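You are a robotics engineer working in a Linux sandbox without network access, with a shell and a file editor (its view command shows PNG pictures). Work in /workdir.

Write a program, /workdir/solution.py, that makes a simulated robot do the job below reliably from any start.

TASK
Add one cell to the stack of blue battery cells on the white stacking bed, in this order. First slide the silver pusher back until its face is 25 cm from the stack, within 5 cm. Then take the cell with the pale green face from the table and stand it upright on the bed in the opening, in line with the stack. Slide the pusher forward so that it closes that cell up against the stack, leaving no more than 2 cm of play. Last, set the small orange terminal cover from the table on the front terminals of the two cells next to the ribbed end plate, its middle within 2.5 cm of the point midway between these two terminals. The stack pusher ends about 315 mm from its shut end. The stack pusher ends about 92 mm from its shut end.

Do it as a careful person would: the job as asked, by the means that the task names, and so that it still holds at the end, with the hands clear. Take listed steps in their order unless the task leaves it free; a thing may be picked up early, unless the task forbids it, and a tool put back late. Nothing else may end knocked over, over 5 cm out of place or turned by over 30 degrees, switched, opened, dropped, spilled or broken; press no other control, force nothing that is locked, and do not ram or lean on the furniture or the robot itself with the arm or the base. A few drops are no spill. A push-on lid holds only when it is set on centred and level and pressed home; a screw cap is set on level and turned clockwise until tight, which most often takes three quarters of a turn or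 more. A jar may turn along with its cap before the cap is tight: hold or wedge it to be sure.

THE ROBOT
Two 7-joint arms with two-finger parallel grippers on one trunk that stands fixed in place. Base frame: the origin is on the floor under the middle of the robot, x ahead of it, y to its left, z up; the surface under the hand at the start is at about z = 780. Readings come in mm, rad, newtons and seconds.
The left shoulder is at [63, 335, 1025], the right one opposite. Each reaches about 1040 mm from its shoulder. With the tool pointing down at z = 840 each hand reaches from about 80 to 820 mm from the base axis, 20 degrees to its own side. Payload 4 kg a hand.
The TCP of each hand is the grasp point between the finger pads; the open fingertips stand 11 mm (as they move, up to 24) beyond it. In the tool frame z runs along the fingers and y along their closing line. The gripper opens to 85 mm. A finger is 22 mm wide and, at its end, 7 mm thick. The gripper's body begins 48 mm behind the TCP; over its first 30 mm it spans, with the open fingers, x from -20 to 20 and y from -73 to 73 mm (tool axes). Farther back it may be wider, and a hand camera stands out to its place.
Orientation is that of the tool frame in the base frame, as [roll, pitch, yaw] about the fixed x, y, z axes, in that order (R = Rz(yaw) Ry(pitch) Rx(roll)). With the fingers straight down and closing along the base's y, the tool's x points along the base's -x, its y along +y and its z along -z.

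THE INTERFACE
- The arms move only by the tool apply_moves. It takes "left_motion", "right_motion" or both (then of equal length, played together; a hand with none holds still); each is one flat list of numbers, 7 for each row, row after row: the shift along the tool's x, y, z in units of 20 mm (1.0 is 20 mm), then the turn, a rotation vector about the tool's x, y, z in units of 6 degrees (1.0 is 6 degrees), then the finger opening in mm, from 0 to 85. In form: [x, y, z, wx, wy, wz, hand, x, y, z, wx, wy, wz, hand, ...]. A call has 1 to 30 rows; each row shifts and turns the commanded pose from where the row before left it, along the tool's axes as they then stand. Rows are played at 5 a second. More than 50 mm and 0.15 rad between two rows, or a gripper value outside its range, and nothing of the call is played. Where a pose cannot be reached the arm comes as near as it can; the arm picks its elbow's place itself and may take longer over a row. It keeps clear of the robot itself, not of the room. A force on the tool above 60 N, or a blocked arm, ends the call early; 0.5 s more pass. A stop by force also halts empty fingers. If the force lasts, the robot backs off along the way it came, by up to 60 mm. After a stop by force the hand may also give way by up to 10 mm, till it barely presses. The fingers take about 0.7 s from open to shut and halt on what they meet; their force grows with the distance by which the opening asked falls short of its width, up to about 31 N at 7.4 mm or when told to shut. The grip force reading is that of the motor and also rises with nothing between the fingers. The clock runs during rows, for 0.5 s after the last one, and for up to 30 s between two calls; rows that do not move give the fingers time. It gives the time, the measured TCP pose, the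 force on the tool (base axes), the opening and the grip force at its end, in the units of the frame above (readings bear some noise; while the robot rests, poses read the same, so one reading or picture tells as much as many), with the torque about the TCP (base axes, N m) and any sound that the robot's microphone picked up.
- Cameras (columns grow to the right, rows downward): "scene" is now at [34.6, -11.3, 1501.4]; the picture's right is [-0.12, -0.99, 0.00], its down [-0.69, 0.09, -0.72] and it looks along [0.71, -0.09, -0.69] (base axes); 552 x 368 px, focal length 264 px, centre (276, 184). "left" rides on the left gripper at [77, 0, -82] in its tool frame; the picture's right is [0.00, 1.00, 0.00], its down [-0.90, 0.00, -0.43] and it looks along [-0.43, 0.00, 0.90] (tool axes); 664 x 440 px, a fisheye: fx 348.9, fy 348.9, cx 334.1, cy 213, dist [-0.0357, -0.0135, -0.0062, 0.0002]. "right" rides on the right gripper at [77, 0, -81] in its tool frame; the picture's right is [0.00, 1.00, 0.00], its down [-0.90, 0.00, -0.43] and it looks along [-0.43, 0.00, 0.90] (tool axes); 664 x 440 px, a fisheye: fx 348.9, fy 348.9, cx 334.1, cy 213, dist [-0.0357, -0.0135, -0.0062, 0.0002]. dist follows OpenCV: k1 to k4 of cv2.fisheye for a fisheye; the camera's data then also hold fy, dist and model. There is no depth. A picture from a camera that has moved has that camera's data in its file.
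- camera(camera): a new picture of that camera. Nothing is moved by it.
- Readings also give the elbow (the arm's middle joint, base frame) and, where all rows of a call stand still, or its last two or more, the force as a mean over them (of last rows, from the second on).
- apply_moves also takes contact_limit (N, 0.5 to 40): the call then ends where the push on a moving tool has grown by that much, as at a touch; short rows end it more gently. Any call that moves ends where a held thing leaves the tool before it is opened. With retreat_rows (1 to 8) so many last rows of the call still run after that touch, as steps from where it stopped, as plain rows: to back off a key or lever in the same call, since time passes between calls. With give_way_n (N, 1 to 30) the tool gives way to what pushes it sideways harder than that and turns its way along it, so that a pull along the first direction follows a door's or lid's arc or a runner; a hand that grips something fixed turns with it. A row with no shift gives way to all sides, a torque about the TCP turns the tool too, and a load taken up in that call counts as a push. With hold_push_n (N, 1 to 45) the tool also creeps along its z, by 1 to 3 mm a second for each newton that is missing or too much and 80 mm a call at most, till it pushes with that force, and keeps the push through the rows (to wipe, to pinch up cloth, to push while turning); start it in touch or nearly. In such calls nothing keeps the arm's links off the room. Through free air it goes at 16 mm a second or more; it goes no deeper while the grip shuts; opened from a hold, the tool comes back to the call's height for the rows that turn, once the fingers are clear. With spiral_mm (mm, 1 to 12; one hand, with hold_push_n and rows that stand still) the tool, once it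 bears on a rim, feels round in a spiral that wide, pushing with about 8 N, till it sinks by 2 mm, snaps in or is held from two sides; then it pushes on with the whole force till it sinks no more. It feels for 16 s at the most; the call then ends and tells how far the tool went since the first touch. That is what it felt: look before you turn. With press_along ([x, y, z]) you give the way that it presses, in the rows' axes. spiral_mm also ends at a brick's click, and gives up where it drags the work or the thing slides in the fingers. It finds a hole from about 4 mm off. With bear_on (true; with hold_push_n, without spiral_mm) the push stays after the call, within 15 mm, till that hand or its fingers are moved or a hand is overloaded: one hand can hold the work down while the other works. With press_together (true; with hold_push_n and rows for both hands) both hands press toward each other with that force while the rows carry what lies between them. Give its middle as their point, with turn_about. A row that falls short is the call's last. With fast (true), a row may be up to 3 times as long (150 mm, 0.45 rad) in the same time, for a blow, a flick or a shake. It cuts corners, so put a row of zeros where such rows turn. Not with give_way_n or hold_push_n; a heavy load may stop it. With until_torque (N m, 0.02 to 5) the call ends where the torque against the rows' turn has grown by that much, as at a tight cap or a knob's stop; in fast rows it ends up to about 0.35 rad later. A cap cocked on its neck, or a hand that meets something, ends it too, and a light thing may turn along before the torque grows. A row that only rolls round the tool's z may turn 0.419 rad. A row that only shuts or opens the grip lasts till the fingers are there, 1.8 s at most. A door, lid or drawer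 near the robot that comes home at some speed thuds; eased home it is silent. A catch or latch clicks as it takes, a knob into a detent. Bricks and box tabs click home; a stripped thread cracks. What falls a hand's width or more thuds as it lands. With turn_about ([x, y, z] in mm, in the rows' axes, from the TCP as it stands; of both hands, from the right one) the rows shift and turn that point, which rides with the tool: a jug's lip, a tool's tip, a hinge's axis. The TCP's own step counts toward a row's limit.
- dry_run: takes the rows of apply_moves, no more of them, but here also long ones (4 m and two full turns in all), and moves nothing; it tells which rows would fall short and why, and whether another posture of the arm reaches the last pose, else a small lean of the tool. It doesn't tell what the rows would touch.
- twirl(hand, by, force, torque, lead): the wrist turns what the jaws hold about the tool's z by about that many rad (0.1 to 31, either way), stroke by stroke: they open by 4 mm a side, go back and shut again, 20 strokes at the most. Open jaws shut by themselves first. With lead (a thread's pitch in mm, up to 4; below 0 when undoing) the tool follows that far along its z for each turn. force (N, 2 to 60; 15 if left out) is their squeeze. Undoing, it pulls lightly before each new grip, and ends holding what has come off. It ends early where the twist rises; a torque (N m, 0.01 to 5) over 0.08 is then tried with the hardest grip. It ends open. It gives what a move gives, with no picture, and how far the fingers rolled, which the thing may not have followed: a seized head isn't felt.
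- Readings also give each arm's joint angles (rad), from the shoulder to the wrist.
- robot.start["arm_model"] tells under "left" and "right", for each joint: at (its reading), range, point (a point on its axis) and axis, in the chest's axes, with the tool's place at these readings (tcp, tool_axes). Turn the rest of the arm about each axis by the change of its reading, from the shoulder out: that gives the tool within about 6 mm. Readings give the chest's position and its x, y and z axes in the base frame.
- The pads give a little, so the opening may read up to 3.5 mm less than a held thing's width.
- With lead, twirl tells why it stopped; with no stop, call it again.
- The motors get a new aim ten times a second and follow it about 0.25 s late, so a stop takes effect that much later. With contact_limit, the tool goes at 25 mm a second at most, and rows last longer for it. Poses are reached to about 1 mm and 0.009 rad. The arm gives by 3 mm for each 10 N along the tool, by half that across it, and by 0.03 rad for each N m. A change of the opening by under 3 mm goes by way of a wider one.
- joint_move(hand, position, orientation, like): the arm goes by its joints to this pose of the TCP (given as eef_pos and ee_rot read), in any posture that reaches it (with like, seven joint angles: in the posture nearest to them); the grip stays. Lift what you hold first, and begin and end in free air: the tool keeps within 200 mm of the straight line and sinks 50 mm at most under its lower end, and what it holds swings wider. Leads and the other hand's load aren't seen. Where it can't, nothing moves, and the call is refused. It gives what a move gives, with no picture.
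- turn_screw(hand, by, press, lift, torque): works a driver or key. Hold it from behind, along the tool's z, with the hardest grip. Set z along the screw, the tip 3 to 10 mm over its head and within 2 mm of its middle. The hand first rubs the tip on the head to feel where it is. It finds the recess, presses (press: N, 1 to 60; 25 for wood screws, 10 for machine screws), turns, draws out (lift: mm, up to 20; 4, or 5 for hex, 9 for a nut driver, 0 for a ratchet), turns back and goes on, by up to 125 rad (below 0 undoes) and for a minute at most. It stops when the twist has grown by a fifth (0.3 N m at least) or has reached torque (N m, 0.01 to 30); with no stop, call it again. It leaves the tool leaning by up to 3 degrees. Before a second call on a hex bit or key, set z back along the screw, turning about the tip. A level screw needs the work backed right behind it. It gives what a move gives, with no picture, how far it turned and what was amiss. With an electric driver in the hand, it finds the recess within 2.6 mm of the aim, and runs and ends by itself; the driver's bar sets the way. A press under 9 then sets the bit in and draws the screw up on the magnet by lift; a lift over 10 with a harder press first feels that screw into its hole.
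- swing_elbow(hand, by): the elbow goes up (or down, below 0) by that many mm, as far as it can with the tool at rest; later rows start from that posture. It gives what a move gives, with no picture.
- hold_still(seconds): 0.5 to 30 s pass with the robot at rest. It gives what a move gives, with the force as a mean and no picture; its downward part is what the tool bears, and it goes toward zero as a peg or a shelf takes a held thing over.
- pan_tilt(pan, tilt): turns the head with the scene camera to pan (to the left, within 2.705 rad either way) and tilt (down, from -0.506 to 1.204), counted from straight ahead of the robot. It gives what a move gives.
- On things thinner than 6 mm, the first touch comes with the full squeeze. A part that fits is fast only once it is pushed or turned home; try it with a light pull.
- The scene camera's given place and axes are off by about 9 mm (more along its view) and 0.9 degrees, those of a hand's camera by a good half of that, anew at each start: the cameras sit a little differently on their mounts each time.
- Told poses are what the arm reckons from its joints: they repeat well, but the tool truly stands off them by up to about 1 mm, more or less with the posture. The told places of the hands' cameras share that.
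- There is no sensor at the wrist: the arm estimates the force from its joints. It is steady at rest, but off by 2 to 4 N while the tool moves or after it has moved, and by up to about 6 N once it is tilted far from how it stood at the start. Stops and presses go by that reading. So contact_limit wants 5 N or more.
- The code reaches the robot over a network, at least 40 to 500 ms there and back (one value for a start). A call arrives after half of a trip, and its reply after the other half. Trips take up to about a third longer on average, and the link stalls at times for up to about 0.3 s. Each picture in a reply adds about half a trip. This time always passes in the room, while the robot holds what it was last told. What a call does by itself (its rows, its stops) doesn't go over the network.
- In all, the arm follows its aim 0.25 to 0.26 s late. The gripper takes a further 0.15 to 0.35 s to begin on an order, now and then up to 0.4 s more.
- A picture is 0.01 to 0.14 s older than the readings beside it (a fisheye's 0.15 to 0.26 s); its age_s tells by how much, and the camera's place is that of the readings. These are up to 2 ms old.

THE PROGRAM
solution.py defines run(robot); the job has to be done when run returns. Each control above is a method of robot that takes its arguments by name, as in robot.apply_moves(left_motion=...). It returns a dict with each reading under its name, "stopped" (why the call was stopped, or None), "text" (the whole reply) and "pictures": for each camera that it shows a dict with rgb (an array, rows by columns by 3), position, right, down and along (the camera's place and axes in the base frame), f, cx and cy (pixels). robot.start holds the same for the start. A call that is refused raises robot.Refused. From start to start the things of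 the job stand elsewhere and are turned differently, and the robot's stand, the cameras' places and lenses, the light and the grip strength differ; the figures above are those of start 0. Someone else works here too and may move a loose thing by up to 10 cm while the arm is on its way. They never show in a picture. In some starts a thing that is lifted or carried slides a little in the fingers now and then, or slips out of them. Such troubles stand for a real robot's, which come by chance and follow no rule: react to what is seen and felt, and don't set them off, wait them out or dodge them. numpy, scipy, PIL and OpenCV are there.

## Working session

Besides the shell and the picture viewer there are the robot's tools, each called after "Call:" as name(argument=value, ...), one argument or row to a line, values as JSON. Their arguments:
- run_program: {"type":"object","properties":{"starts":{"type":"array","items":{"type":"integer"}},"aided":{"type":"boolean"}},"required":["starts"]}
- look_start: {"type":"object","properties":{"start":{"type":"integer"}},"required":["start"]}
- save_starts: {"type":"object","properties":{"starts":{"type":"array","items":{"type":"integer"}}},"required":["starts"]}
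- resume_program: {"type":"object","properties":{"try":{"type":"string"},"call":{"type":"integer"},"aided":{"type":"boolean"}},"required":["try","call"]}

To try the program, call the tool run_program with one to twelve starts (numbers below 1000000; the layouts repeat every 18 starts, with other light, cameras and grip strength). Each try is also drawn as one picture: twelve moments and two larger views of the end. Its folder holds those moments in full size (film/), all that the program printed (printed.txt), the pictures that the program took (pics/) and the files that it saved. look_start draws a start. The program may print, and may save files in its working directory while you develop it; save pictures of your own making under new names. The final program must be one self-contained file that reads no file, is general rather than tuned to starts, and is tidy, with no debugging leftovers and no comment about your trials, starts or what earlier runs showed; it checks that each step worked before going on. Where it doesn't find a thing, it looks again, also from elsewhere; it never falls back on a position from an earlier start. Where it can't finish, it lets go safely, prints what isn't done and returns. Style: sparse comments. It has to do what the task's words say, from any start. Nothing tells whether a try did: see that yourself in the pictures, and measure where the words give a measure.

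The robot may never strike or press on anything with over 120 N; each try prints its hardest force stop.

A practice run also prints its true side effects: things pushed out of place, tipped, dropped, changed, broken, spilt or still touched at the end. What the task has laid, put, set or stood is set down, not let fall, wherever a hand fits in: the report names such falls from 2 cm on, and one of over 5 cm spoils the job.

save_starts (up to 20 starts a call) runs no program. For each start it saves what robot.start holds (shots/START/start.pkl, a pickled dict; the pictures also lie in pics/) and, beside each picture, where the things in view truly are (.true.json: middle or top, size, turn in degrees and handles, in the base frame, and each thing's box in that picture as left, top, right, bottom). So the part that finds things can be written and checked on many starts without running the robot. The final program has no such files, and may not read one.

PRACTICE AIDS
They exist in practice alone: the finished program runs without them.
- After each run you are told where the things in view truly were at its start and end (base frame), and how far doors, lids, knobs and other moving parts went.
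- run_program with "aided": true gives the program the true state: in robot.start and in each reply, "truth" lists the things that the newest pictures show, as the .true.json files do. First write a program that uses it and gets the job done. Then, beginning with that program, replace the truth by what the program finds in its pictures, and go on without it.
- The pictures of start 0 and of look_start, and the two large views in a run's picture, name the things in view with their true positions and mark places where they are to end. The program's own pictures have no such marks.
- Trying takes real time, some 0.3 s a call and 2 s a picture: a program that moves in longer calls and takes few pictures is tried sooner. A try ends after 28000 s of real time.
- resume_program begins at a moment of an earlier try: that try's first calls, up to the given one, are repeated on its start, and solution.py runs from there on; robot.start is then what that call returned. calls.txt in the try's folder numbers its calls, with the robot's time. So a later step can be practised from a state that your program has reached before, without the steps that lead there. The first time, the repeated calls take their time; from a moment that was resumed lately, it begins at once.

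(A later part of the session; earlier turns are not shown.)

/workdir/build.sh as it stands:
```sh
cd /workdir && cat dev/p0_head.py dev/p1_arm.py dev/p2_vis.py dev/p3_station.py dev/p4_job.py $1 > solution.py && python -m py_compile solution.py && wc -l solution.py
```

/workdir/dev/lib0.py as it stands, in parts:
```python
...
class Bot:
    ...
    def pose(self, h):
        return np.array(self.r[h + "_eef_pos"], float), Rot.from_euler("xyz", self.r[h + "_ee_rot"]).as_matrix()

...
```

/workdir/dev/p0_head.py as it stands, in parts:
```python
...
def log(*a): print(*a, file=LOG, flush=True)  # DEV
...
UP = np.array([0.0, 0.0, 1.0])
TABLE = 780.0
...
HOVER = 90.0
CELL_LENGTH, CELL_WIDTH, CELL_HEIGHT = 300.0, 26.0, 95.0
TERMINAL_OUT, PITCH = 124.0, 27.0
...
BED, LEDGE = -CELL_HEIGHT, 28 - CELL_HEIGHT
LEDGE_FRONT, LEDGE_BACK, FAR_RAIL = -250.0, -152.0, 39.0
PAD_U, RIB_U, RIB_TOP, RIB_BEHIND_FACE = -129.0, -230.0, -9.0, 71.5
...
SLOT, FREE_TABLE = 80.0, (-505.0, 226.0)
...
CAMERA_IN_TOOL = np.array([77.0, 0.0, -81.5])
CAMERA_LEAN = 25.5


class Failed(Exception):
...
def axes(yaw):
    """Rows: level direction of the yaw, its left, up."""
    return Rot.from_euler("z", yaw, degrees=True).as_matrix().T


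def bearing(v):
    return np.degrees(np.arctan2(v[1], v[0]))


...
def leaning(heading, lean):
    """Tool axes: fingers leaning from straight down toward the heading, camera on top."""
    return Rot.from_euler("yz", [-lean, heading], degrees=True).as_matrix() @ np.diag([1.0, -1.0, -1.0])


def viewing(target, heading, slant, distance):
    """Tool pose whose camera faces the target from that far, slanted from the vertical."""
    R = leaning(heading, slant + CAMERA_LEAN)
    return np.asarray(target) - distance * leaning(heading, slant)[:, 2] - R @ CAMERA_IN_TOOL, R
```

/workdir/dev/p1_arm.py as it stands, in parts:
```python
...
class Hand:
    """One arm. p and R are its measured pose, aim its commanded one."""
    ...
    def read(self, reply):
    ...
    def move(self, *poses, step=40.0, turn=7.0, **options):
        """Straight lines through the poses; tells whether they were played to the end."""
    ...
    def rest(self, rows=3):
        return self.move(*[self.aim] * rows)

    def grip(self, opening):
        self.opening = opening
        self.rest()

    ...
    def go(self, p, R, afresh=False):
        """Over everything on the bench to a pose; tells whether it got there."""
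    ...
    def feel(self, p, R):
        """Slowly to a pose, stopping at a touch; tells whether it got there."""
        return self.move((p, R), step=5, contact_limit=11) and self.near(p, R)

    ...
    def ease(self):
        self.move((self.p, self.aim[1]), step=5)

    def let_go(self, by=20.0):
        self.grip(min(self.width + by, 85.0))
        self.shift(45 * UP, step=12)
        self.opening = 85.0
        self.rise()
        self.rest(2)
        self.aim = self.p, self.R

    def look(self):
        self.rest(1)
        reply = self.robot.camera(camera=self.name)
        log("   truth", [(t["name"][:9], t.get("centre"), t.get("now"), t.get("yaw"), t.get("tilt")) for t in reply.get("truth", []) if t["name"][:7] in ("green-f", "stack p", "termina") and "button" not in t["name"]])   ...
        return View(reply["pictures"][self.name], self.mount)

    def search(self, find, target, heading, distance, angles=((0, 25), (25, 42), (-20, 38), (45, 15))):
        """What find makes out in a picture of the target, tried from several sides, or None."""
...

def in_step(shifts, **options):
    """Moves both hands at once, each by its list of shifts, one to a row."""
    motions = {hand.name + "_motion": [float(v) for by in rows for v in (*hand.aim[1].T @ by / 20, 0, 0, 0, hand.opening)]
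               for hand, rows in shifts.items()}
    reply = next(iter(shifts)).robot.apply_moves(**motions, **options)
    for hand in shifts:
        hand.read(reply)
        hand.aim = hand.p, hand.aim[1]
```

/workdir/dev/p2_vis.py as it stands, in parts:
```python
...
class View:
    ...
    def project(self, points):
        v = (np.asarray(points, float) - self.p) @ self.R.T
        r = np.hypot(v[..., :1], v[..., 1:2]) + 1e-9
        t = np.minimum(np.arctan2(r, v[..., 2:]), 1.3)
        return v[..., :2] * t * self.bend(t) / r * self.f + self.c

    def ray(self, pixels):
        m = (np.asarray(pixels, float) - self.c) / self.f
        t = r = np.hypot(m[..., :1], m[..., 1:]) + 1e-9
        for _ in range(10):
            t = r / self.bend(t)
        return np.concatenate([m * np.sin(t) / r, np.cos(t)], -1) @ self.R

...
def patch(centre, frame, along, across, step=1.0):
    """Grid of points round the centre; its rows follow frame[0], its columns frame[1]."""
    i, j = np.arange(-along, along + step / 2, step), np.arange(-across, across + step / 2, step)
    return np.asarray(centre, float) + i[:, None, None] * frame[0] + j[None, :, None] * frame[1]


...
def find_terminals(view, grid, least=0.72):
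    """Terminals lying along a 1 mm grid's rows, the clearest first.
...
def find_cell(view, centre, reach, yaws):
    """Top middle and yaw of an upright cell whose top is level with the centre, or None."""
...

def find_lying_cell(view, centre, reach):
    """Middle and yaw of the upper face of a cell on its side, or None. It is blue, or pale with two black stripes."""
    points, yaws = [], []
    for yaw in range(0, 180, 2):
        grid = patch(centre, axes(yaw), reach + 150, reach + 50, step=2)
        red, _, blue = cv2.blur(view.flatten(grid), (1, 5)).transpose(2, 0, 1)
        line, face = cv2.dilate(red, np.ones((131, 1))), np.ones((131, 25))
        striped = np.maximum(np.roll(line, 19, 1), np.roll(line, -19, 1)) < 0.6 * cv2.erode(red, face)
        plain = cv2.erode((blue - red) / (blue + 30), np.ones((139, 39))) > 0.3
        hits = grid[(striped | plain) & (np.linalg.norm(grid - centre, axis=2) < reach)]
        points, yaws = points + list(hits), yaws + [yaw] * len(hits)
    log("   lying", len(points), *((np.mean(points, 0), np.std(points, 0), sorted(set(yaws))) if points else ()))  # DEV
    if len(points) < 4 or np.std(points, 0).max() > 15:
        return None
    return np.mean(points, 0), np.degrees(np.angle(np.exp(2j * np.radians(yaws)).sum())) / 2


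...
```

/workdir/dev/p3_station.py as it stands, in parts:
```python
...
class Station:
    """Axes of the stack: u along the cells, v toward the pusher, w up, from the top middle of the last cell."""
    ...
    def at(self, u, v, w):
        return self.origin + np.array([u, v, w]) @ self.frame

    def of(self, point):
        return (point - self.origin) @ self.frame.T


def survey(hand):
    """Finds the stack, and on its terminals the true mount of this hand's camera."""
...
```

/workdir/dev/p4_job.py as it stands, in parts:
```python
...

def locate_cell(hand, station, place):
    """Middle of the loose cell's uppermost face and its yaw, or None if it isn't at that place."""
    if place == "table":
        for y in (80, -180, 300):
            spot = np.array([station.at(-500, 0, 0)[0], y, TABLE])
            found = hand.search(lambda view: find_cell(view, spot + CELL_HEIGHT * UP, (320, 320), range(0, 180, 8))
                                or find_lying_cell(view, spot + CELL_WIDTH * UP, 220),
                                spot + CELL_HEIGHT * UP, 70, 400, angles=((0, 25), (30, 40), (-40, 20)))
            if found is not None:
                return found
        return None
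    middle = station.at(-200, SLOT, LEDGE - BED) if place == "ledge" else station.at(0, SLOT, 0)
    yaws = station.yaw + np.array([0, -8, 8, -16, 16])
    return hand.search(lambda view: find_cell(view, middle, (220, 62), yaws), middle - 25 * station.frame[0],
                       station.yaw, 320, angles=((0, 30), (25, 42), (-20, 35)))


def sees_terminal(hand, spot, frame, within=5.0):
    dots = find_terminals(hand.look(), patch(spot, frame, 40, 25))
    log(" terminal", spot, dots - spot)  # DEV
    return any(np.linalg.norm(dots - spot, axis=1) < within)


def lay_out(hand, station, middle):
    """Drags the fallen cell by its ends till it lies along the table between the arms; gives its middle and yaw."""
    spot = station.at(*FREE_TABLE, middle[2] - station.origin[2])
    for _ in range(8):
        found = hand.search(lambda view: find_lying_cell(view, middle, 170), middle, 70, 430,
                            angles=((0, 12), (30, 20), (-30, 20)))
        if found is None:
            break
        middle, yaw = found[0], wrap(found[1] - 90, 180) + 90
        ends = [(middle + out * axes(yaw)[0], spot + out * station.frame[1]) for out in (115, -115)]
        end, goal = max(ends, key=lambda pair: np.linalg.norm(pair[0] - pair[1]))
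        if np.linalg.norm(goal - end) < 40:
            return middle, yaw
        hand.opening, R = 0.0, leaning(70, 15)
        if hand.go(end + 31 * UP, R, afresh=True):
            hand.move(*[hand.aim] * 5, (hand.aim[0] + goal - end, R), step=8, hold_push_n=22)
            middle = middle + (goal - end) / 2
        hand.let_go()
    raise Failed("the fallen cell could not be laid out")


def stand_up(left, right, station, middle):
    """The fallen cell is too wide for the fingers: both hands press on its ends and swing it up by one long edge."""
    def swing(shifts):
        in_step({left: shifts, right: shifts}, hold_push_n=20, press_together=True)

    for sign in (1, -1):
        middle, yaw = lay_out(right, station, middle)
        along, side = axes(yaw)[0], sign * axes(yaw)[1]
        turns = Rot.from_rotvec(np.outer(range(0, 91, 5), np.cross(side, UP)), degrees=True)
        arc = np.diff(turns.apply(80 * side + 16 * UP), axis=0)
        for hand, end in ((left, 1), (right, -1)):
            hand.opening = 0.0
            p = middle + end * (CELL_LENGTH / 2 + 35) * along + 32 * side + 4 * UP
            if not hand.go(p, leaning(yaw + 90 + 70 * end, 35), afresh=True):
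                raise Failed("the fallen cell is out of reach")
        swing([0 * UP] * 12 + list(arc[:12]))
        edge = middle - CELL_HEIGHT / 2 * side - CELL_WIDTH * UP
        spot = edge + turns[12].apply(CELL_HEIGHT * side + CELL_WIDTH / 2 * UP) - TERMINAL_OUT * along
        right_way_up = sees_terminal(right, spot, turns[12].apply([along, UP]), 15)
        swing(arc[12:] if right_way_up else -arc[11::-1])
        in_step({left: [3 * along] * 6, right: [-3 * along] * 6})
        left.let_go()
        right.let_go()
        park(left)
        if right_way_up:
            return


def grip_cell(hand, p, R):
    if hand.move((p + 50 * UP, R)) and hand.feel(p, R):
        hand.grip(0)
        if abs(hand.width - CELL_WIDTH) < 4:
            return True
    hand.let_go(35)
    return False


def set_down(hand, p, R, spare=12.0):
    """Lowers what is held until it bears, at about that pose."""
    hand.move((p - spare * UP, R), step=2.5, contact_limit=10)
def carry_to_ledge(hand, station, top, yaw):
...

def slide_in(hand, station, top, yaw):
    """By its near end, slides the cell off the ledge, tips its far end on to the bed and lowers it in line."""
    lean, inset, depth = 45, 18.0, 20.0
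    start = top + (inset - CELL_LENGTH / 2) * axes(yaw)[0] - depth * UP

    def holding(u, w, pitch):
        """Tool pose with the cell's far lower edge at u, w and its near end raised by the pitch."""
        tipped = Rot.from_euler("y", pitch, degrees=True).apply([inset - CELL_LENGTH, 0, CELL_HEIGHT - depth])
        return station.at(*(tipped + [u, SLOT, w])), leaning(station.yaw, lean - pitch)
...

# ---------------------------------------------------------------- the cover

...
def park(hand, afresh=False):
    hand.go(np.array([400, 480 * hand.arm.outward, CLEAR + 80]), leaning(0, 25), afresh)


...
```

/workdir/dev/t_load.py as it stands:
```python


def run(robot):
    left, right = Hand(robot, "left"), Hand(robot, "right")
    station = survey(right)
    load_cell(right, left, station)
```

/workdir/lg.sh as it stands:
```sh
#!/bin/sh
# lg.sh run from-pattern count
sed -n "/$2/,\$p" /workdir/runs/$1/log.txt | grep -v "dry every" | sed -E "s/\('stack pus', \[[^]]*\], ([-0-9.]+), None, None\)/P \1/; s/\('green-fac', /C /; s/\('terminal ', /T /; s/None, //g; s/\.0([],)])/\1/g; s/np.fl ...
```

View /tmp/m.png

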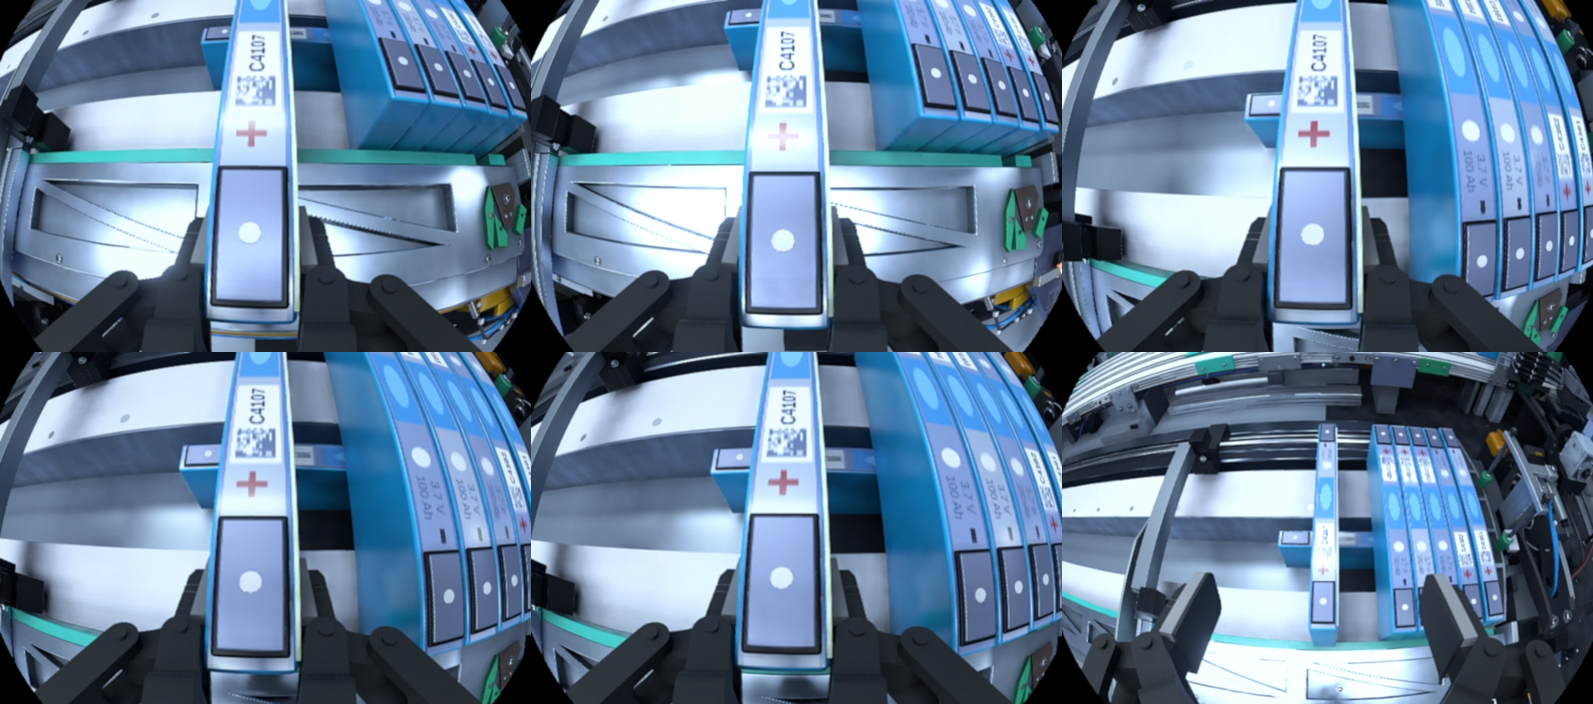

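```bash
cd /workdir && for s in 19 21 22; do echo == $s; awk '/ terminal \[5[0-9][0-9]/{f=1} f&&n<26{print; n++}' runs/018_start$s/log.txt | grep -v "dry\|truth" | cut -c1-100 | awk 'NR==1||NR==4||NR==6||NR==8||NR==10||NR==12||NR>=14' | head -11; grep "on bed\| survey" runs/018_start$s/log.txt | tail -2 | cut -c1-170; done; grep " survey\| found" runs/018_start18/log.txt | cut -c1-170 | head -12; sed -n 118,137p runs/018_start18/log.txt | cut -c1-120
```

```text
== 19
 terminal [560.6   3.  997.9] [[-0.  0.  0.]]
   . right 132.8 [552.8   3.3 977.8] off [ 0.2  0.4 -0.1] F [ 0.  -0.5  0.5] w 26.3 [ 1.6  0.7  1.2 
   . right 138.7 [671.3   6.  974.2] off [ 1.1  2.4 13.3] F [-5.  -1.8 15.7] w 26.3 [ 1.2  0.8  0.9 
   . right 142.1 [684.1   4.2 984.8] off [ 1.   0.5 -2.9] F [ -0.6  -0.5 -10.7] w 26.3 [ 1.1  0.8  0
   . right 146.9 [783.9   4.7 990.7] off [0.8 0.7 1. ] F [ 2.7 -1.3 -9.4] w 26.3 [ 0.9  1.   0.8  0.
   . right 150.1 [774.1   4.9 959.5] off [0.6 0.9 2.7] F [-1.1 -2.  -6.6] w 26.3 [ 1.   0.9  0.9  1.
   . right 153.1 [772.7   4.6 951.1] off [0.5 0.6 1.2] F [ 0.2 -1.9 -8.1] w 26.3 [ 1.   1.   0.9  1.
   . right 153.9 [771.    3.3 950.2] off [ 3.3 -0.7  0.3] F [ 5.2 -0.6 -8.5] w 26.3 [ 1.   0.9  0.8 
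   . right 154.7 [770.9   3.  950.1] off [ 6.1 -1.   0.2] F [ 12.2   1.7 -10.6] w 26.3 [ 1.   0.9  0
   . right 155.4 [770.7   2.4 950.2] off [ 8.6 -1.5  0.3] F [ 19.5   2.8 -11.8] w 26.3 [ 1.   0.9  0
   . right 156.2 [768.4   2.  951.1] off [ 8.8 -1.9  1.2] F [ 17.4   1.6 -11. ] w 26.3 [ 1.   0.9  0
 survey 10 10 10 [-1.5 -3.  -6.5 -0.4 -0.2 -0.1] [899.4 -75.6 969.9] 0.19 [-108.9  -81.   -54.1  -27.1    0. ] 3.2
 on bed [ 0.1 78.5  0. ] 0.17179488134852292
== 21
 terminal [556.8 -44.4 997.9] [[ 0.1 -0.2  0. ]]
   . right 144.7 [548.9 -44.5 978.6] off [ 0.1 -0.1  0.7] F [-1.9 -0.1  0.9] w 26.5 [ 1.6  0.6  1.2 
   . right 151.0 [672.6 -43.4 977.6] off [ 0.7  1.9 16.7] F [-10.8   1.9  22.3] w 26.5 [ 1.2  0.7  0
   . right 154.7 [684.8 -44.4 987.7] off [ 0.   0.9 -0.1] F [-4.   3.3 -2.2] w 26.5 [ 1.1  0.7  0.9 
   . right 159.1 [785.4 -45.4 990.1] off [ 0.6 -0.2  0.3] F [-1.   0.2 -7.9] w 26.5 [ 0.8  0.9  0.8 
   . right 162.6 [774.2 -45.5 958. ] off [-1.  -0.3  1.1] F [-7.2  0.  -5.1] w 26.5 [ 0.9  0.9  0.8 
   . right 165.1 [772.8 -44.8 952.4] off [-1.1  0.4  2.5] F [-8.7  2.2 -4.3] w 26.5 [ 0.9  0.9  0.8 
   . right 166.4 [772.2 -45.  951.2] off [1.3 0.2 1.3] F [-1.7  2.5 -6. ] w 26.5 [ 0.9  0.9  0.8  1.
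   . right 167.3 [770.6 -45.7 951. ] off [ 2.  -0.5  1.1] F [ 1.5  2.7 -5.2] w 26.5 [ 0.9  0.9  0.8 
   . right 168.1 [770.3 -45.  951.1] off [-0.3  0.7  0.1] F [-3.9  0.9 -4.6] w 26.5 [ 0.9  0.9  0.8 
   . right 169.8 [771.4 -46.  951.2] off [ 0.8 -0.3  0.2] F [-2.   0.7  0.7] w 47.2 [ 0.9  0.9  0.8 
 survey 10 11 10 [-0.5 -4.1 -4.   0.2 -0.1 -0.3] [ 900.9 -125.1  969.9] 0.05 [-108.9  -81.   -54.2  -27.1    0. ] 3.2
 on bed [ 1.8 80.6  0. ] 0.19414556321743756
== 22
 survey 10 11 10 [-0.1 -1.2  4.9  0.6 -0.4  0.1] [ 901.8 -178.3  970.2] 0.04 [-108.7  -80.9  -54.   -27.1    0. ] 3.3
 on bed [ 1.8 77.4  0. ] 0.2599599600618575
 survey 10 10 10 [ 0. -0.  0. -0. -0.  0.] [ 902.5 -117.2  969.5] 0.1 [-112.6  -83.1  -55.7  -28.1    0. ] -0.2
 survey 8 10 10 [-0.   0.1 -0.2  0.  -0.1  0.2] [ 900.2 -117.5  971.3] 0.11 [-111.2  -82.8  -55.5  -28.     0. ] 3.6
 survey 10 10 10 [-0.  -1.2  3.6  0.1 -0.1  0.3] [ 900.3 -117.9  971.8] 0.27 [-110.1  -81.9  -54.8  -27.5    0. ] 3.2
 survey 10 10 10 [-0.   0.6  8.3 -0.1 -0.1  0.3] [ 899.6 -118.6  970.3] 0.24 [-108.8  -80.9  -54.1  -27.2    0. ] 3.5
 survey 10 10 10 [ 4.6  1.6  8.5 -0.  -0.1  0.3] [ 898.7 -123.2  969.7] 0.24 [-108.7  -80.9  -54.1  -27.2    0. ] 3.4
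 survey 11 11 10 [ 4.4  1.6  8.2 -0.1 -0.1  0.3] [ 899.  -123.   970.2] 0.23 [-108.8  -80.9  -54.1  -27.2    0. ] 3.3
 survey 10 11 10 [ 4.4  1.4  7.8 -0.1 -0.1  0.2] [ 899.  -123.   970.6] 0.21 [-108.8  -80.9  -54.1  -27.2    0. ] 3.3
 found None
 found (array([411.7,  91.4, 875. ]), np.float64(108.85122919857253))
 found (array([686.1, -42.2, 998.6]), np.float64(0.8103173967948956))
 found (array([902.6, -41.3, 970.6]), np.float64(0.0193956821330325))
 found None
   . right 112.8 [414.5  83.7 892.3] off [ 0.2 -0.2 -0.2] F [ -1.1  -1.2 -15.3] w 26.4 [ 0.1  0.8 -0.5  1.8 -0.9  0.8  2
   . right 119.8 [ 558.6  -43.5 1070.5] off [-0.1  0.7  0.4] F [ -0.9  -1.2 -15.8] w 26.4 [ 1.7  0.6  1.4  1.8 -0.3  0.4
   . right 122.2 [ 668.8  -43.1 1021.3] off [0.1 0.7 0.2] F [  0.2  -1.2 -15.9] w 26.4 [ 1.3  0.7  1.   1.7 -0.4  0.3 -0
   . right 123.0 [ 668.7  -43.3 1021. ] off [ 0.   0.5 -0.1] F [  0.1  -1.4 -15.9] w 26.4 [ 1.3  0.7  1.   1.7 -0.4  0.3
   truth []
   . right 126.0 [ 668.8  -43.4 1003.9] off [0. 0. 0.] F [  1.3  -0.8 -12.4] w 26.4 [ 1.2  0.7  1.   1.7 -0.4  0.3 -0.3]
   . right 128.3 [ 669.2  -43.9 1002.7] off [ 0.4 -0.5 -1.2] F [ 0.1 -0.5 -0.2] w 46.4 [ 1.3  0.7  1.   1.7 -0.4  0.2 -0
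   . right 129.8 [ 668.2  -43.7 1048.4] off [-0.6 -0.3 -0.5] F [-0.2 -0.6  0.2] w 46.4 [ 1.3  0.6  1.   1.6 -0.3  0.4 -0
   . right 131.3 [ 668.5  -43.2 1089.2] off [-0.3  0.2 -0.8] F [-0.7 -1.4 -0.6] w 85.2 [ 1.3  0.6  1.1  1.5 -0.3  0.5 -0
   . right 132.3 [ 668.5  -43.2 1089.1] off [-0.3  0.2 -0.9] F [-0.7 -1.6 -0.5] w 85.2 [ 1.3  0.6  1.1  1.5 -0.3  0.5 -0
 go right [ 537.2  -44.3 1166.2] 0 56
   dry every row is in reach
   . right 134.2 [ 537.1  -44.6 1166.5] off [-0.1 -0.3  0.3] F [-0.3 -0.5  0.5] w 85.2 [ 2.   0.5  1.7  1.8 -0.1  0.5 -0
   . right 135.0 [ 537.1  -44.5 1166.5] off [-0.1 -0.2  0.3] F [-0.2 -0.6  0.4] w 85.2 [ 2.   0.5  1.7  1.8 -0.1  0.5 -0
   truth []
   band [686.1 -42.2 998.6] 0.14 0.31 0.16 249.0 254.0898
 found (array([686.1, -42.2, 998.6]), np.float64(0.8103173967948956))
 go right [ 554.1  -44.1 1068.6] 1 45
   dry every row is in reach
   . right 136.8 [ 553.4  -43.9 1068.4] off [-0.7  0.2 -0.2] F [-0.6 -0.4 -0.1] w 85.2 [ 1.7  0.5  1.3  1.8 -0.2  0.5 -0
```

```bash
cd /workdir && python - <<'EOF'
import re
p='dev/p1_arm.py'; s=open(p).read()
i=s.index('def in_step(')
s=s[:i]+'''def in_step(steps, **options):
    """Moves both hands at once, each by its steps: a shift and a turn about the shut fingertips to a row."""
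    motions = {}
    for hand in steps:
        R, rows = hand.aim[1], []
        for by, turn in steps[hand]:
            Q = Rot.from_rotvec(turn, degrees=True).as_matrix() @ R
            rows += [*(R.T @ (by + FINGERTIP * (R - Q)[:, 2]) / 20), *(R.T @ turn / 6), hand.opening]
            R = Q
        motions[hand.name + "_motion"], hand.aim = [float(v) for v in rows], (hand.p, R)
    reply = hand.robot.apply_moves(**motions, **options)
    for hand in steps:
        hand.read(reply)
        hand.aim = hand.p, hand.aim[1]
'''
open(p,'w').write(s)

p='dev/p0_head.py'; s=open(p).read()
s=s.replace('CAMERA_LEAN = 25.5\n','CAMERA_LEAN = 25.5\nFINGERTIP = 23.0\n')
open(p,'w').write(s)

p='dev/p2_vis.py'; s=open(p).read()
s=s.replace('''def find_lying_cell(''','''def find_cell_in_depth(views, grid):
    """Near and far terminal of a cell that two views show within the grid, at whatever height, or None."""
    points, (first, second) = [], views
    for a, b in itertools.product(*(view.ray(view.project(find_terminals(view, grid))) for view in views)):
        s, t = np.linalg.lstsq(np.c_[a, -b], second.p - first.p, rcond=None)[0]
        if np.linalg.norm(first.p + s * a - second.p - t * b) < 4:
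            points.append((first.p + s * a + second.p + t * b) / 2)
    log("   depth", np.array(points).tolist() and np.array(points).round(1).tolist())  # DEV
    for near, far in itertools.combinations(sorted(points, key=lambda point: point[0]), 2):
        if abs(np.linalg.norm(far - near) - 2 * TERMINAL_OUT) < 7 and -8 < near[2] - far[2] < 70:
            return near, far
    return None


def find_lying_cell(''')
open(p,'w').write(s)

p='dev/p4_job.py'; s=open(p).read()
i=s.index('def locate_cell('); j=s.index('def sees_terminal(')
s=s[:i]+'''def locate_on_table(hand, station):
    """Middle of the loose cell's uppermost face and its yaw, or None."""
    for y in (80, -180, 300):
        spot = np.array([station.at(-500, 0, 0)[0], y, TABLE])
        found = hand.search(lambda view: find_cell(view, spot + CELL_HEIGHT * UP, (320, 320), range(0, 180, 8))
                            or find_lying_cell(view, spot + CELL_WIDTH * UP, 220),
                            spot + CELL_HEIGHT * UP, 70, 400, angles=((0, 25), (30, 40), (-40, 20)))
        if found is not None:
            return found
    return None


def locate_in_opening(hand, station, u):
    """Near and far terminal of the loose cell if its middle is on the machine at about u, or None."""
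    middle, views = station.at(u, SLOT, 15), []
    for turn, slant in ((0, 30), (30, 42), (-25, 35), (15, 25)):
        if hand.go(*viewing(middle - 25 * station.frame[0], station.yaw + turn, slant, 320)):
            views.append(hand.look())
            for other in views[:-1]:
                found = find_cell_in_depth((other, views[-1]), patch(middle, station.frame, 240, 65))
                if found is not None:
                    return found
    return None


'''+s[j:]

s=s.replace('''        if hand.go(end + 31 * UP, R, afresh=True):
            hand.move(''','''        if hand.go(end + 33 * UP, R, afresh=True) and not hand.feel(end + 12 * UP, R):
            hand.move(''')

i=s.index('def stand_up('); j=s.index('def grip_cell(')
s=s[:i]+'''def stand_up(left, right, station, middle):
    """The fallen cell is too wide for the fingers: both hands press on its ends and swing it up by one long edge."""
    def swing(steps):
        in_step({left: steps, right: steps}, hold_push_n=20, press_together=True)

    still = 0 * UP
    for sign in (1, -1):
        middle, yaw = lay_out(right, station, middle)
        along, side = axes(yaw)[0], sign * axes(yaw)[1]
        hinge = np.cross(side, UP)
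        turns = Rot.from_rotvec(np.outer(range(0, 61, 5), hinge), degrees=True)
        arc = np.diff(turns.apply(80 * side + 16 * UP), axis=0)
        for hand, end in ((left, 1), (right, -1)):
            hand.opening = 0.0
            p = middle + end * (CELL_LENGTH / 2 + 35) * along + 32 * side + 4 * UP
            if not hand.go(p, leaning(yaw + 90 + 90 * end, 35), afresh=True):
                raise Failed("the fallen cell is out of reach")
        swing([(still, still)] * 12 + [(by, still) for by in arc])
        edge = middle - CELL_HEIGHT / 2 * side - CELL_WIDTH * UP
        spot = edge + turns[-1].apply(CELL_HEIGHT * side + CELL_WIDTH / 2 * UP) - TERMINAL_OUT * along
        right_way_up = sees_terminal(right, spot, turns[-1].apply([along, UP]), 15)
        if right_way_up:
            swing([(2 * UP - 3 * side, still)] * 6)
            right.look()  # DEV
            swing([(-1 * side, 3 * hinge)] * 8)
            right.look()  # DEV
            swing([(-2 * UP, still)] * 6 + [(still, still)] * 2)
            right.look()  # DEV
        else:
            swing([(-by, still) for by in arc[::-1]])
        in_step({left: [(3 * along, still)] * 6, right: [(-3 * along, still)] * 6})
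        left.let_go()
        right.let_go()
        park(left)
        if right_way_up:
            return


'''+s[j:]

i=s.index('def slide_in('); j=s.index('# ---------------------------------------------------------------- the cover')
s=s[:i]+'''def slide_in(hand, station, near, far):
    """By its near end, slides the cell off the ledge, tips its far end on to the bed and lowers it in line."""
    lean, inset, depth = 45, 18.0, 20.0

    def holding(u, w, pitch):
        """Tool pose with the cell's far lower edge at u, w and its near end raised by the pitch."""
        tipped = Rot.from_euler("y", pitch, degrees=True).apply([inset - CELL_LENGTH, 0, CELL_HEIGHT - depth])
        return station.at(*(tipped + [u, SLOT, w])), leaning(station.yaw, lean - pitch)

    yaw, dip = bearing(far - near), np.degrees(np.arcsin((near - far)[2] / (2 * TERMINAL_OUT)))
    frame = Rot.from_euler("yz", [dip, yaw], degrees=True).as_matrix().T
    p, R = near + [TERMINAL_OUT + inset - CELL_LENGTH / 2, 0, -depth] @ frame, leaning(yaw, lean - dip)
    if not hand.go(p + HOVER * UP, R):
        raise Failed("the cell on the ledge is out of reach")
    hand.grip(55)
    if not (sees_terminal(hand, near, frame) and grip_cell(hand, p, R)):
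        return
    landing, inside = FAR_RAIL + 14, LEDGE_BACK + CELL_LENGTH + 14
    pitch = np.degrees(np.arcsin((LEDGE - BED) / (landing - LEDGE_BACK)))
    balanced = LEDGE_BACK + CELL_LENGTH / 2
    # While the cell overhangs, the hand holds its near end down on the ledge.
    level = ((balanced - 20, 1), (balanced + 10, 4), (balanced + 35, 10), (landing, 17))
    stages = [([holding(u, LEDGE - press, 0) for u, press in level], 6, 2), ([holding(landing, BED, pitch)], 3, 1),
              ([holding(landing + 20, BED + 2, pitch), holding(inside - 2, BED + 2, pitch)], 8, 2)]
    ahead = [([pose for pose in poses if (pose[0] - p) @ frame[0] > 0], step, turn) for poses, step, turn in stages]
    for poses, step, turn in ahead + [([holding(inside, BED + 2, 1), holding(inside, BED, 0)], 3, 1)]:
        if not hand.move(*poses, step=step, turn=turn):
            break
        hand.look()  # DEV
    if hand.near(*holding(inside, BED, 0)):
        hand.move(holding(CELL_LENGTH / 2 - 1, BED, 0), step=3)
        hand.rest(1)
    hand.ease()
    hand.let_go()


def stands_in_line(station, near, far):
    (u, v, w), (far_u, far_v, far_w) = station.of(near), station.of(far)
    log(" in line?", station.of(near), station.of(far))  # DEV
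    return abs(u + far_u) / 2 < 8 and abs(v - far_v) < 20 and max(abs(w), abs(far_w)) < 8


def load_cell(hand, helper, station):
    places, likeliest = {"table": None, "ledge": -200, "bed": 0}, "table"
    for _ in range(10):
        for place in sorted(places, key=lambda place: place != likeliest):
            found = locate_on_table(hand, station) if place == "table" else locate_in_opening(hand, station, places[place])
            if found is not None:
                break
        else:
            raise Failed("the cell was not found")
        if place != "table":
            if stands_in_line(station, *found):
                return
            slide_in(hand, station, *found)
            likeliest = "bed"
        elif found[0][2] > TABLE + CELL_HEIGHT / 2:
            likeliest = "ledge" if carry_to_ledge(hand, station, *found) else "table"
        else:
            stand_up(helper, hand, station, found[0])
            likeliest = "table"
    raise Failed("the cell could not be stood on the bed")


'''+s[j:]
open(p,'w').write(s)
EOF
sh build.sh dev/t_load.py; grep -n "" runs/018_start18/calls.txt | sed -n '148,153p' | cut -c1-100
```

```text
915 solution.py
148:148 210.5 s apply_moves
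149:149 210.6 s dry_run
150:150 213.7 s apply_moves
151:151 214.5 s apply_moves
152:152 214.6 s camera
153:153 216.7 s apply_moves
```

Call:
resume_program(
  try="018_start18",
  call=151,
  aided=true,
)

```text
start 18: the program crashed; ended at 534 s after 273 calls; force stops 0; side effects: pusher is still touched; picture: runs/019_start18/film.png
truly, at the start (base frame, mm): stack pusher middle [738.0, 81.0, 899.0], slid to -80.0 (shut 90.0, open -500.0); green-faced battery cell middle [414.0, 89.0, 827.0], turned 109.0 degrees; stacking bed middle [891.0, 307.0, 872.0], turned -90.0 degrees; terminal cover middle [431.0, -199.0, 786.0], turned 94.0 degrees; first two front terminals top [776.0, -221.0, 973.0], turned -90.0 degrees
truly, at the end (base frame, mm): stack pusher middle [738.0, -3.0, 899.0], slid to 3.5 (shut 90.0, open -500.0); green-faced battery cell middle [897.0, -80.0, 935.0], turned 0.0 degrees; stacking bed middle [891.0, 307.0, 872.0], turned -90.0 degrees; terminal cover middle [431.0, -199.0, 786.0], turned 94.0 degrees; first two front terminals top [776.0, -221.0, 973.0], turned -90.0 degrees; battery cell middle [900.0, -126.0, 922.0], turned 180.0 degrees; battery cell middle [900.0, -153.0, 922.0], turned 180.0 degrees; battery cell middle [901.0, -180.0, 922.0], turned 180.0 degrees; hold-down clamp middle [900.0, -283.0, 1026.0], slid to -0.0 (shut 0.0, open 10.0); battery cell middle [900.0, -207.0, 922.0], turned 0.0 degrees; battery cell middle [901.0, -235.0, 926.0], turned 0.0 degrees; battery cell middle [900.0, -124.0, 831.0], turned -90.0 degrees; ribbed end plate middle [900.0, -264.0, 914.0], turned -90.0 degrees; bolt middle [452.0, -350.0, 789.0], turned -90.0 degrees
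truly, parts that move: stack pusher slides from 90 (shut) to -500 (open) mm: -80 at the start, -213.5 to 3.5 on the way, 3.5 at the end; hold-down clamp slides from 0 (shut) to 10 (open) mm: -0 at the start, -0 to -0 on the way, -0 at the end; pusher back button slides from 0 (shut) to 5 (open) mm: -0 at the start, -0 to -0 on the way, -0 at the end; stack press button slides from 0 (shut) to 5 (open) mm: -0 at the start, -0 to -0 on the way, -0 at the end
Traceback (most recent call last):
  File "solution.py", line 915, in run
    load_cell(right, left, station)
    ~~~~~~~~~^^^^^^^^^^^^^^^^^^^^^^
  File "solution.py", line 809, in load_cell
    raise Failed("the cell could not be stood on the bed")
<run_path>.Failed: the cell could not be stood on the bed
```

```bash
cd /workdir && grep "in line\|depth\| terminal \[\|stopped" runs/019_start18/log.txt | cut -c1-200 | head -12; awk '$2>174 && $2<181' runs/018_start18/calls.txt
```

```text
   depth [[776.6, -74.7, 995.4], [1024.1, -74.2, 969.9]]
 in line? [-122.5   49.2   25.5] [125.1  49.   -0.1]
 terminal [776.6 -74.7 995.4] [[-0.1 -0.1  0. ]]
   depth [[776.6, -75.2, 995.3], [1022.3, -74.6, 971.1]]
 in line? [-122.5   48.7   25.4] [123.2  48.6   1.1]
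 terminal [776.6 -75.2 995.3] [[-0.4 -0.2  0. ]]
   depth [[776.9, -75.4, 994.8], [1022.9, -75.0, 970.6]]
 in line? [-122.2   48.5   24.9] [123.8  48.2   0.6]
 terminal [776.9 -75.4 994.8] [[-0.1 -0.7  0. ]]
   depth [[776.4, -75.7, 997.5], [1020.6, -75.2, 972.6]]
 in line? [-122.7   48.2   27.6] [121.5  48.    2.7]
 terminal [776.4 -75.7 997.5] [[ 0.3 -0.4 -0. ]]
120 174.3 s apply_moves
121 175.3 s apply_moves
122 175.5 s dry_run
123 176.9 s apply_moves
124 177.7 s apply_moves
125 177.8 s camera
126 178.0 s dry_run
127 180.1 s apply_moves
128 180.2 s dry_run
```

Call:
resume_program(
  try="018_start18",
  call=125,
  aided=true,
)

```text
start 18: the program crashed; ended at 210 s after 33 calls; force stops 0; side effects: none; picture: runs/020_start18/film.png
truly, at the start (base frame, mm): stack pusher middle [738.0, 81.0, 899.0], slid to -80.0 (shut 90.0, open -500.0); green-faced battery cell middle [414.0, 89.0, 827.0], turned 109.0 degrees; stacking bed middle [891.0, 307.0, 872.0], turned -90.0 degrees; terminal cover middle [431.0, -199.0, 786.0], turned 94.0 degrees; first two front terminals top [776.0, -221.0, 973.0], turned -90.0 degrees
truly, at the end (base frame, mm): stack pusher middle [738.0, 214.0, 899.0], slid to -213.5 (shut 90.0, open -500.0); green-faced battery cell middle [896.0, -45.0, 935.0], turned 0.0 degrees; stacking bed middle [891.0, 307.0, 872.0], turned -90.0 degrees; terminal cover middle [431.0, -199.0, 786.0], turned 94.0 degrees; first two front terminals top [776.0, -221.0, 973.0], turned -90.0 degrees; hold-down clamp middle [900.0, -283.0, 1026.0], slid to -0.0 (shut 0.0, open 10.0); battery cell middle [900.0, -126.0, 922.0], turned 180.0 degrees; battery cell middle [900.0, -153.0, 922.0], turned 180.0 degrees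; battery cell middle [901.0, -180.0, 922.0], turned 180.0 degrees; battery cell middle [900.0, -207.0, 922.0], turned 0.0 degrees; battery cell middle [901.0, -235.0, 926.0], turned 0.0 degrees; ribbed end plate middle [900.0, -264.0, 914.0], turned -90.0 degrees; battery cell middle [900.0, -124.0, 831.0], turned -90.0 degrees; height gauge block middle [410.0, 630.0, 825.0], turned -85.0 degrees; busbar middle [423.0, 469.0, 787.0], turned -94.0 degrees; busbar middle [375.0, 469.0, 787.0], turned -93.0 degrees
truly, parts that move: stack pusher slides from 90 (shut) to -500 (open) mm: -80 at the start, -213.5 to -80 on the way, -213.5 at the end; hold-down clamp slides from 0 (shut) to 10 (open) mm: -0 at the start, -0 to -0 on the way, -0 at the end
Traceback (most recent call last):
  File "solution.py", line 914, in run
    station = survey(right)
  File "solution.py", line 504, in survey
    raise Failed("the stack could not be measured")
<run_path>.Failed: the stack could not be measured
```

```bash
cd /workdir && cat > dev/t_tilt.py <<'EOF'


def fixed(origin, yaw):
    s = Station.__new__(Station)
    s.origin, s.yaw, s.frame = np.array(origin), yaw, axes(yaw)
    s.cells, s.first_top = np.array([-108.8, -80.9, -54.1, -27.2, 0]), 3.3
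    return s


def run(robot):
    left, right = Hand(robot, "left"), Hand(robot, "right")
    right.mount = np.array([4.4, 1.4, 7.8, -0.1, -0.1, 0.2])
    load_cell(right, left, fixed([899., -123., 970.6], 0.21))
EOF
sh build.sh dev/t_tilt.py
```

```text
922 solution.py
```

Call:
resume_program(
  try="018_start18",
  call=125,
  aided=true,
)

```text
start 18: the program ran to its end; ended at 311 s after 96 calls; force stops 0; side effects: none; picture: runs/021_start18/film.png
truly, at the start (base frame, mm): stack pusher middle [738.0, 81.0, 899.0], slid to -80.0 (shut 90.0, open -500.0); green-faced battery cell middle [414.0, 89.0, 827.0], turned 109.0 degrees; stacking bed middle [891.0, 307.0, 872.0], turned -90.0 degrees; terminal cover middle [431.0, -199.0, 786.0], turned 94.0 degrees; first two front terminals top [776.0, -221.0, 973.0], turned -90.0 degrees
truly, at the end (base frame, mm): stack pusher middle [738.0, 214.0, 899.0], slid to -213.5 (shut 90.0, open -500.0); green-faced battery cell middle [899.0, -46.0, 922.0], turned 0.0 degrees; stacking bed middle [891.0, 307.0, 872.0], turned -90.0 degrees; terminal cover middle [431.0, -199.0, 786.0], turned 94.0 degrees; first two front terminals top [776.0, -221.0, 973.0], turned -90.0 degrees; hold-down clamp middle [900.0, -283.0, 1026.0], slid to -0.0 (shut 0.0, open 10.0); battery cell middle [900.0, -126.0, 922.0], turned 180.0 degrees; battery cell middle [900.0, -153.0, 922.0], turned 180.0 degrees; battery cell middle [901.0, -180.0, 922.0], turned 180.0 degrees; battery cell middle [900.0, -207.0, 922.0], turned 0.0 degrees; battery cell middle [901.0, -235.0, 926.0], turned 0.0 degrees; ribbed end plate middle [900.0, -264.0, 914.0], turned -90.0 degrees; battery cell middle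 [900.0, -124.0, 831.0], turned -90.0 degrees; height gauge block middle [410.0, 630.0, 825.0], turned -85.0 degrees; busbar middle [423.0, 469.0, 787.0], turned -94.0 degrees; busbar middle [375.0, 469.0, 787.0], turned -93.0 degrees
truly, parts that move: stack pusher slides from 90 (shut) to -500 (open) mm: -80 at the start, -213.5 to -80 on the way, -213.5 at the end; hold-down clamp slides from 0 (shut) to 10 (open) mm: -0 at the start, -0 to -0 on the way, -0 at the end; pusher back button slides from 0 (shut) to 5 (open) mm: -0 at the start, -0 to -0 on the way, -0 at the end; stack press button slides from 0 (shut) to 5 (open) mm: -0 at the start, -0 to -0 on the way, -0 at the end; cell call button slides from 0 (shut) to 5 (open) mm: -0 at the start, -0 to -0 on the way, -0 at the end; clamp switch turns from -45 (shut) to 45 (open) degrees: -45 at the start, -45 to -45 on the way, -45 at the end
```

```bash
cd /workdir && ./lg.sh 021_start18 "in line" 45 | cut -c1-130
```

```text
 in line? [-123.3 81.1 26.2] [122.2 80.7 1.8]
 go right [ 765.5 -42.3 1067.7] 0 39
 . right 277.6 [ 765.4 -43.4 1068. ] off [-0.1 -1.1 0.3] F [ 0.5 -1. 0.1] w 85.2 [ 0.6 0.7 0.2 1. 0.2 0.8 -0.6] 
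 . right 279.4 [ 765.4 -43.3 1068. ] off [-0.1 -1. 0.3] F [ 0.1 -0.9 0.1] w 55.2 [ 0.6 0.7 0.2 1. 0.2 0.8 -0.6] 
 . right 280.3 [ 765.4 -43.3 1067.9] off [-0.1 -1. 0.2] F [ 0.2 -1. 0. ] w 55.2 [ 0.6 0.7 0.2 1. 0.2 0.8 -0.6] 
 truth [P -213.5, C [896, -45, 935], 0, 6), T [431, -199, 786], 94, 0)]
 terminal [775.4 -42.3 996.8] [[ 0.7 -0.1 -0.1]]
 . right 282.0 [ 766.4 -43.4 1028.8] off [ 0.9 -1.1 1.1] F [-0.2 -0.2 0. ] w 55.2 [ 0.6 0.7 0.3 1.1 0.2 0.7 -0.6] 
 . right 285.6 [766.1 -43.3 978.3] off [ 0.6 -1. 0.6] F [-0.1 -0.9 -0.8] w 55.2 [ 0.7 0.8 0.3 1.2 0.2 0.6 -0.7] 
 . right 287.4 [766. -43.1 978. ] off [ 0.5 -0.8 0.3] F [-0.3 -0.3 -0.1] w 26.4 [ 0.7 0.8 0.3 1.2 0.2 0.6 -0.7] 
 . right 288.2 [766. -43.1 978. ] off [ 0.5 -0.8 0.3] F [ 0. 0. -0.3] w 26.4 [ 0.7 0.8 0.3 1.2 0.2 0.6 -0.7] 
 truth [P -213.5, C [896, -45, 935], 0, 6), T [431, -199, 786], 94, 0)]
 . right 289.2 [766. -43.1 978. ] off [ 0.5 -0.8 0.3] F [ 0.5 0. -0.7] w 26.4 [ 0.7 0.8 0.3 1.2 0.2 0.6 -0.7] 
 truth [P -213.5, C [896, -45, 935], 0, 6), T [431, -199, 786], 94, 0)]
 . right 290.8 [781.7 -43.4 986.5] off [-7.9 0. -3.9] F [-14.7 -1.6 -3. ] w 26.4 [ 0.6 0.8 0.2 1. 0.2 0.8 -0.6] 
 . right 291.6 [781.7 -43.5 986.5] off [-7.9 -0.1 -3.9] F [-14.5 -1.7 -3.1] w 26.4 [ 0.6 0.8 0.2 1. 0.2 0.8 -0.6] 
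 truth [P -213.5, C [910, -45, 939], 0, 8), T [431, -199, 786], 94, 0)]
 . right 295.4 [773. -43.3 953.5] off [-5.7 0.1 2.9] F [-14. -1.6 2.2] w 26.4 [ 0.7 0.8 0.4 1.3 0.3 0.4 -0.7] 
 . right 296.2 [773. -43.3 953.5] off [-5.7 0.1 2.9] F [-14. -1.5 2.2] w 26.4 [ 0.7 0.8 0.4 1.3 0.3 0.4 -0.7] 
 truth [P -213.5, C [903, -45, 922], 0, 0), T [431, -199, 786], 94, 0)]
 . right 298.0 [768.3 -45.2 951.9] off [ 2.6 -1.7 1.3] F [ 4.3 0. -2.3] w 26.4 [ 0.7 0.8 0.4 1.3 0.3 0.4 -0.8] 
 . right 298.9 [768.3 -45.2 952. ] off [ 2.6 -1.7 1.4] F [ 4.1 0.2 -2.3] w 26.4 [ 0.7 0.8 0.4 1.3 0.3 0.4 -0.8] 
 . right 299.7 [768.6 -45.4 952.6] off [ 0.3 -0.2 0.6] F [ 1.7 0.6 -3.1] w 26.4 [ 0.7 0.8 0.4 1.3 0.3 0.4 -0.8] 
 . right 301.3 [768.4 -46.6 952.5] off [ 0.1 -1.4 0.5] F [ 1.2 -0.5 -1.1] w 46.4 [ 0.7 0.8 0.4 1.3 0.3 0.4 -0.8] 
 . right 302.7 [768.8 -46.2 998.2] off [ 0.5 -1. 1.2] F [ 0.1 -0.5 -0.5] w 46.4 [ 0.7 0.7 0.4 1.3 0.3 0.5 -0.7] 
 . right 303.9 [ 768.4 -46.7 1090.9] off [ 0.1 -1.5 0.9] F [-0.3 -1.6 -0.2] w 85.2 [ 0.7 0.7 0.3 1.1 0.2 0.7 -0.6] 
 . right 305.0 [ 768.4 -46.5 1091.2] off [ 0.1 -1.3 1.2] F [-0.2 -1.6 0.2] w 85.2 [ 0.7 0.7 0.3 1.1 0.2 0.7 -0.6] 
 go right [ 737.3 -43.6 1153.1] 0 56
 . right 306.5 [ 737.3 -43.5 1153.1] off [ 0. 0.1 -0. ] F [ 0. -0.9 0.2] w 85.2 [ 0.9 0.5 0.5 1.3 0.4 0.6 -0.8] 
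 . right 307.3 [ 737.5 -43.5 1152.8] off [ 0.2 0.1 -0.3] F [-0.1 -0.7 0.4] w 85.2 [ 0.9 0.5 0.5 1.3 0.4 0.6 -0.8] 
 truth [P -213.5, C [899, -46, 922], 0, 0), T [431, -199, 786], 94, 0)]
 go right [ 728.3 -127.8 1121.1] 30 68
 . right 310.0 [ 728.1 -127.9 1120.8] off [-0.2 -0.1 -0.3] F [ 0.1 -0.7 -0.6] w 85.2 [-0.3 0.5 -0.6 1.7 0.9 -0.2 -0.6] 
 . right 310.8 [ 728.1 -127.9 1121.1] off [-0.2 -0.1 0. ] F [ 0.1 -0.4 -0.7] w 85.2 [-0.3 0.5 -0.6 1.7 0.9 -0.2 -0.6] 
 truth [P -213.5, C [899, -46, 922], 0, 0), T [431, -199, 786], 94, 0)]
 depth [[1021.5, -42.2, 970.9], [773.5, -44.6, 970.6], [949.6, -42.9, 966.8]]
 in line? [-125.2 78.9 -0. ] [122.8 80.4 0.3]
```

```bash
cd /workdir && python - <<'EOF'
p='dev/p4_job.py'; s=open(p).read()
s=s.replace('''    if hand.near(*holding(inside, BED, 0)):
        hand.move(holding(CELL_LENGTH / 2 - 1, BED, 0), step=3)
        hand.rest(1)
''','''    seated = holding(CELL_LENGTH / 2, BED, 0)
    if hand.p[2] < seated[0][2] + 7:
        hand.move(seated, seated, step=3)
''')
s=s.replace('''    landing, inside = FAR_RAIL + 14, LEDGE_BACK + CELL_LENGTH + 14
''','''    # The cell just fits behind the ledge, so it is lowered while bearing lightly on the bed's far stop.
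    landing, inside = FAR_RAIL + 14, FAR_STOP + 9
''')
open(p,'w').write(s)
p='dev/p0_head.py'; s=open(p).read()
s=s.replace('LEDGE_FRONT, LEDGE_BACK, FAR_RAIL = -250.0, -152.0, 39.0','LEDGE_FRONT, LEDGE_BACK, FAR_RAIL, FAR_STOP = -250.0, -152.0, 39.0, 153.0')
open(p,'w').write(s)
EOF
grep " survey" runs/013_start5/log.txt | tail -1; cat > dev/t_up.py <<'EOF'


def fixed(origin, yaw):
    s = Station.__new__(Station)
    s.origin, s.yaw, s.frame = np.array(origin), yaw, axes(yaw)
    s.cells, s.first_top = np.array([-108.8, -80.9, -54.1, -27.2, 0]), 3.3
    return s


def run(robot):
    left, right = Hand(robot, "left"), Hand(robot, "right")
    station = survey(right)
    for _ in range(2):
        top, yaw = locate_on_table(right, station)
        if top[2] > 850:
            break
        stand_up(left, right, station, top)
EOF
sh build.sh dev/t_up.py
```

```text
 survey 10 10 10 [ 1.   2.8  0.2  0.1 -0.2 -0. ] [ 901.4 -174.5  970.6] 0.1 [-108.7  -80.8  -54.   -27.     0. ] 3.0
927 solution.py
```

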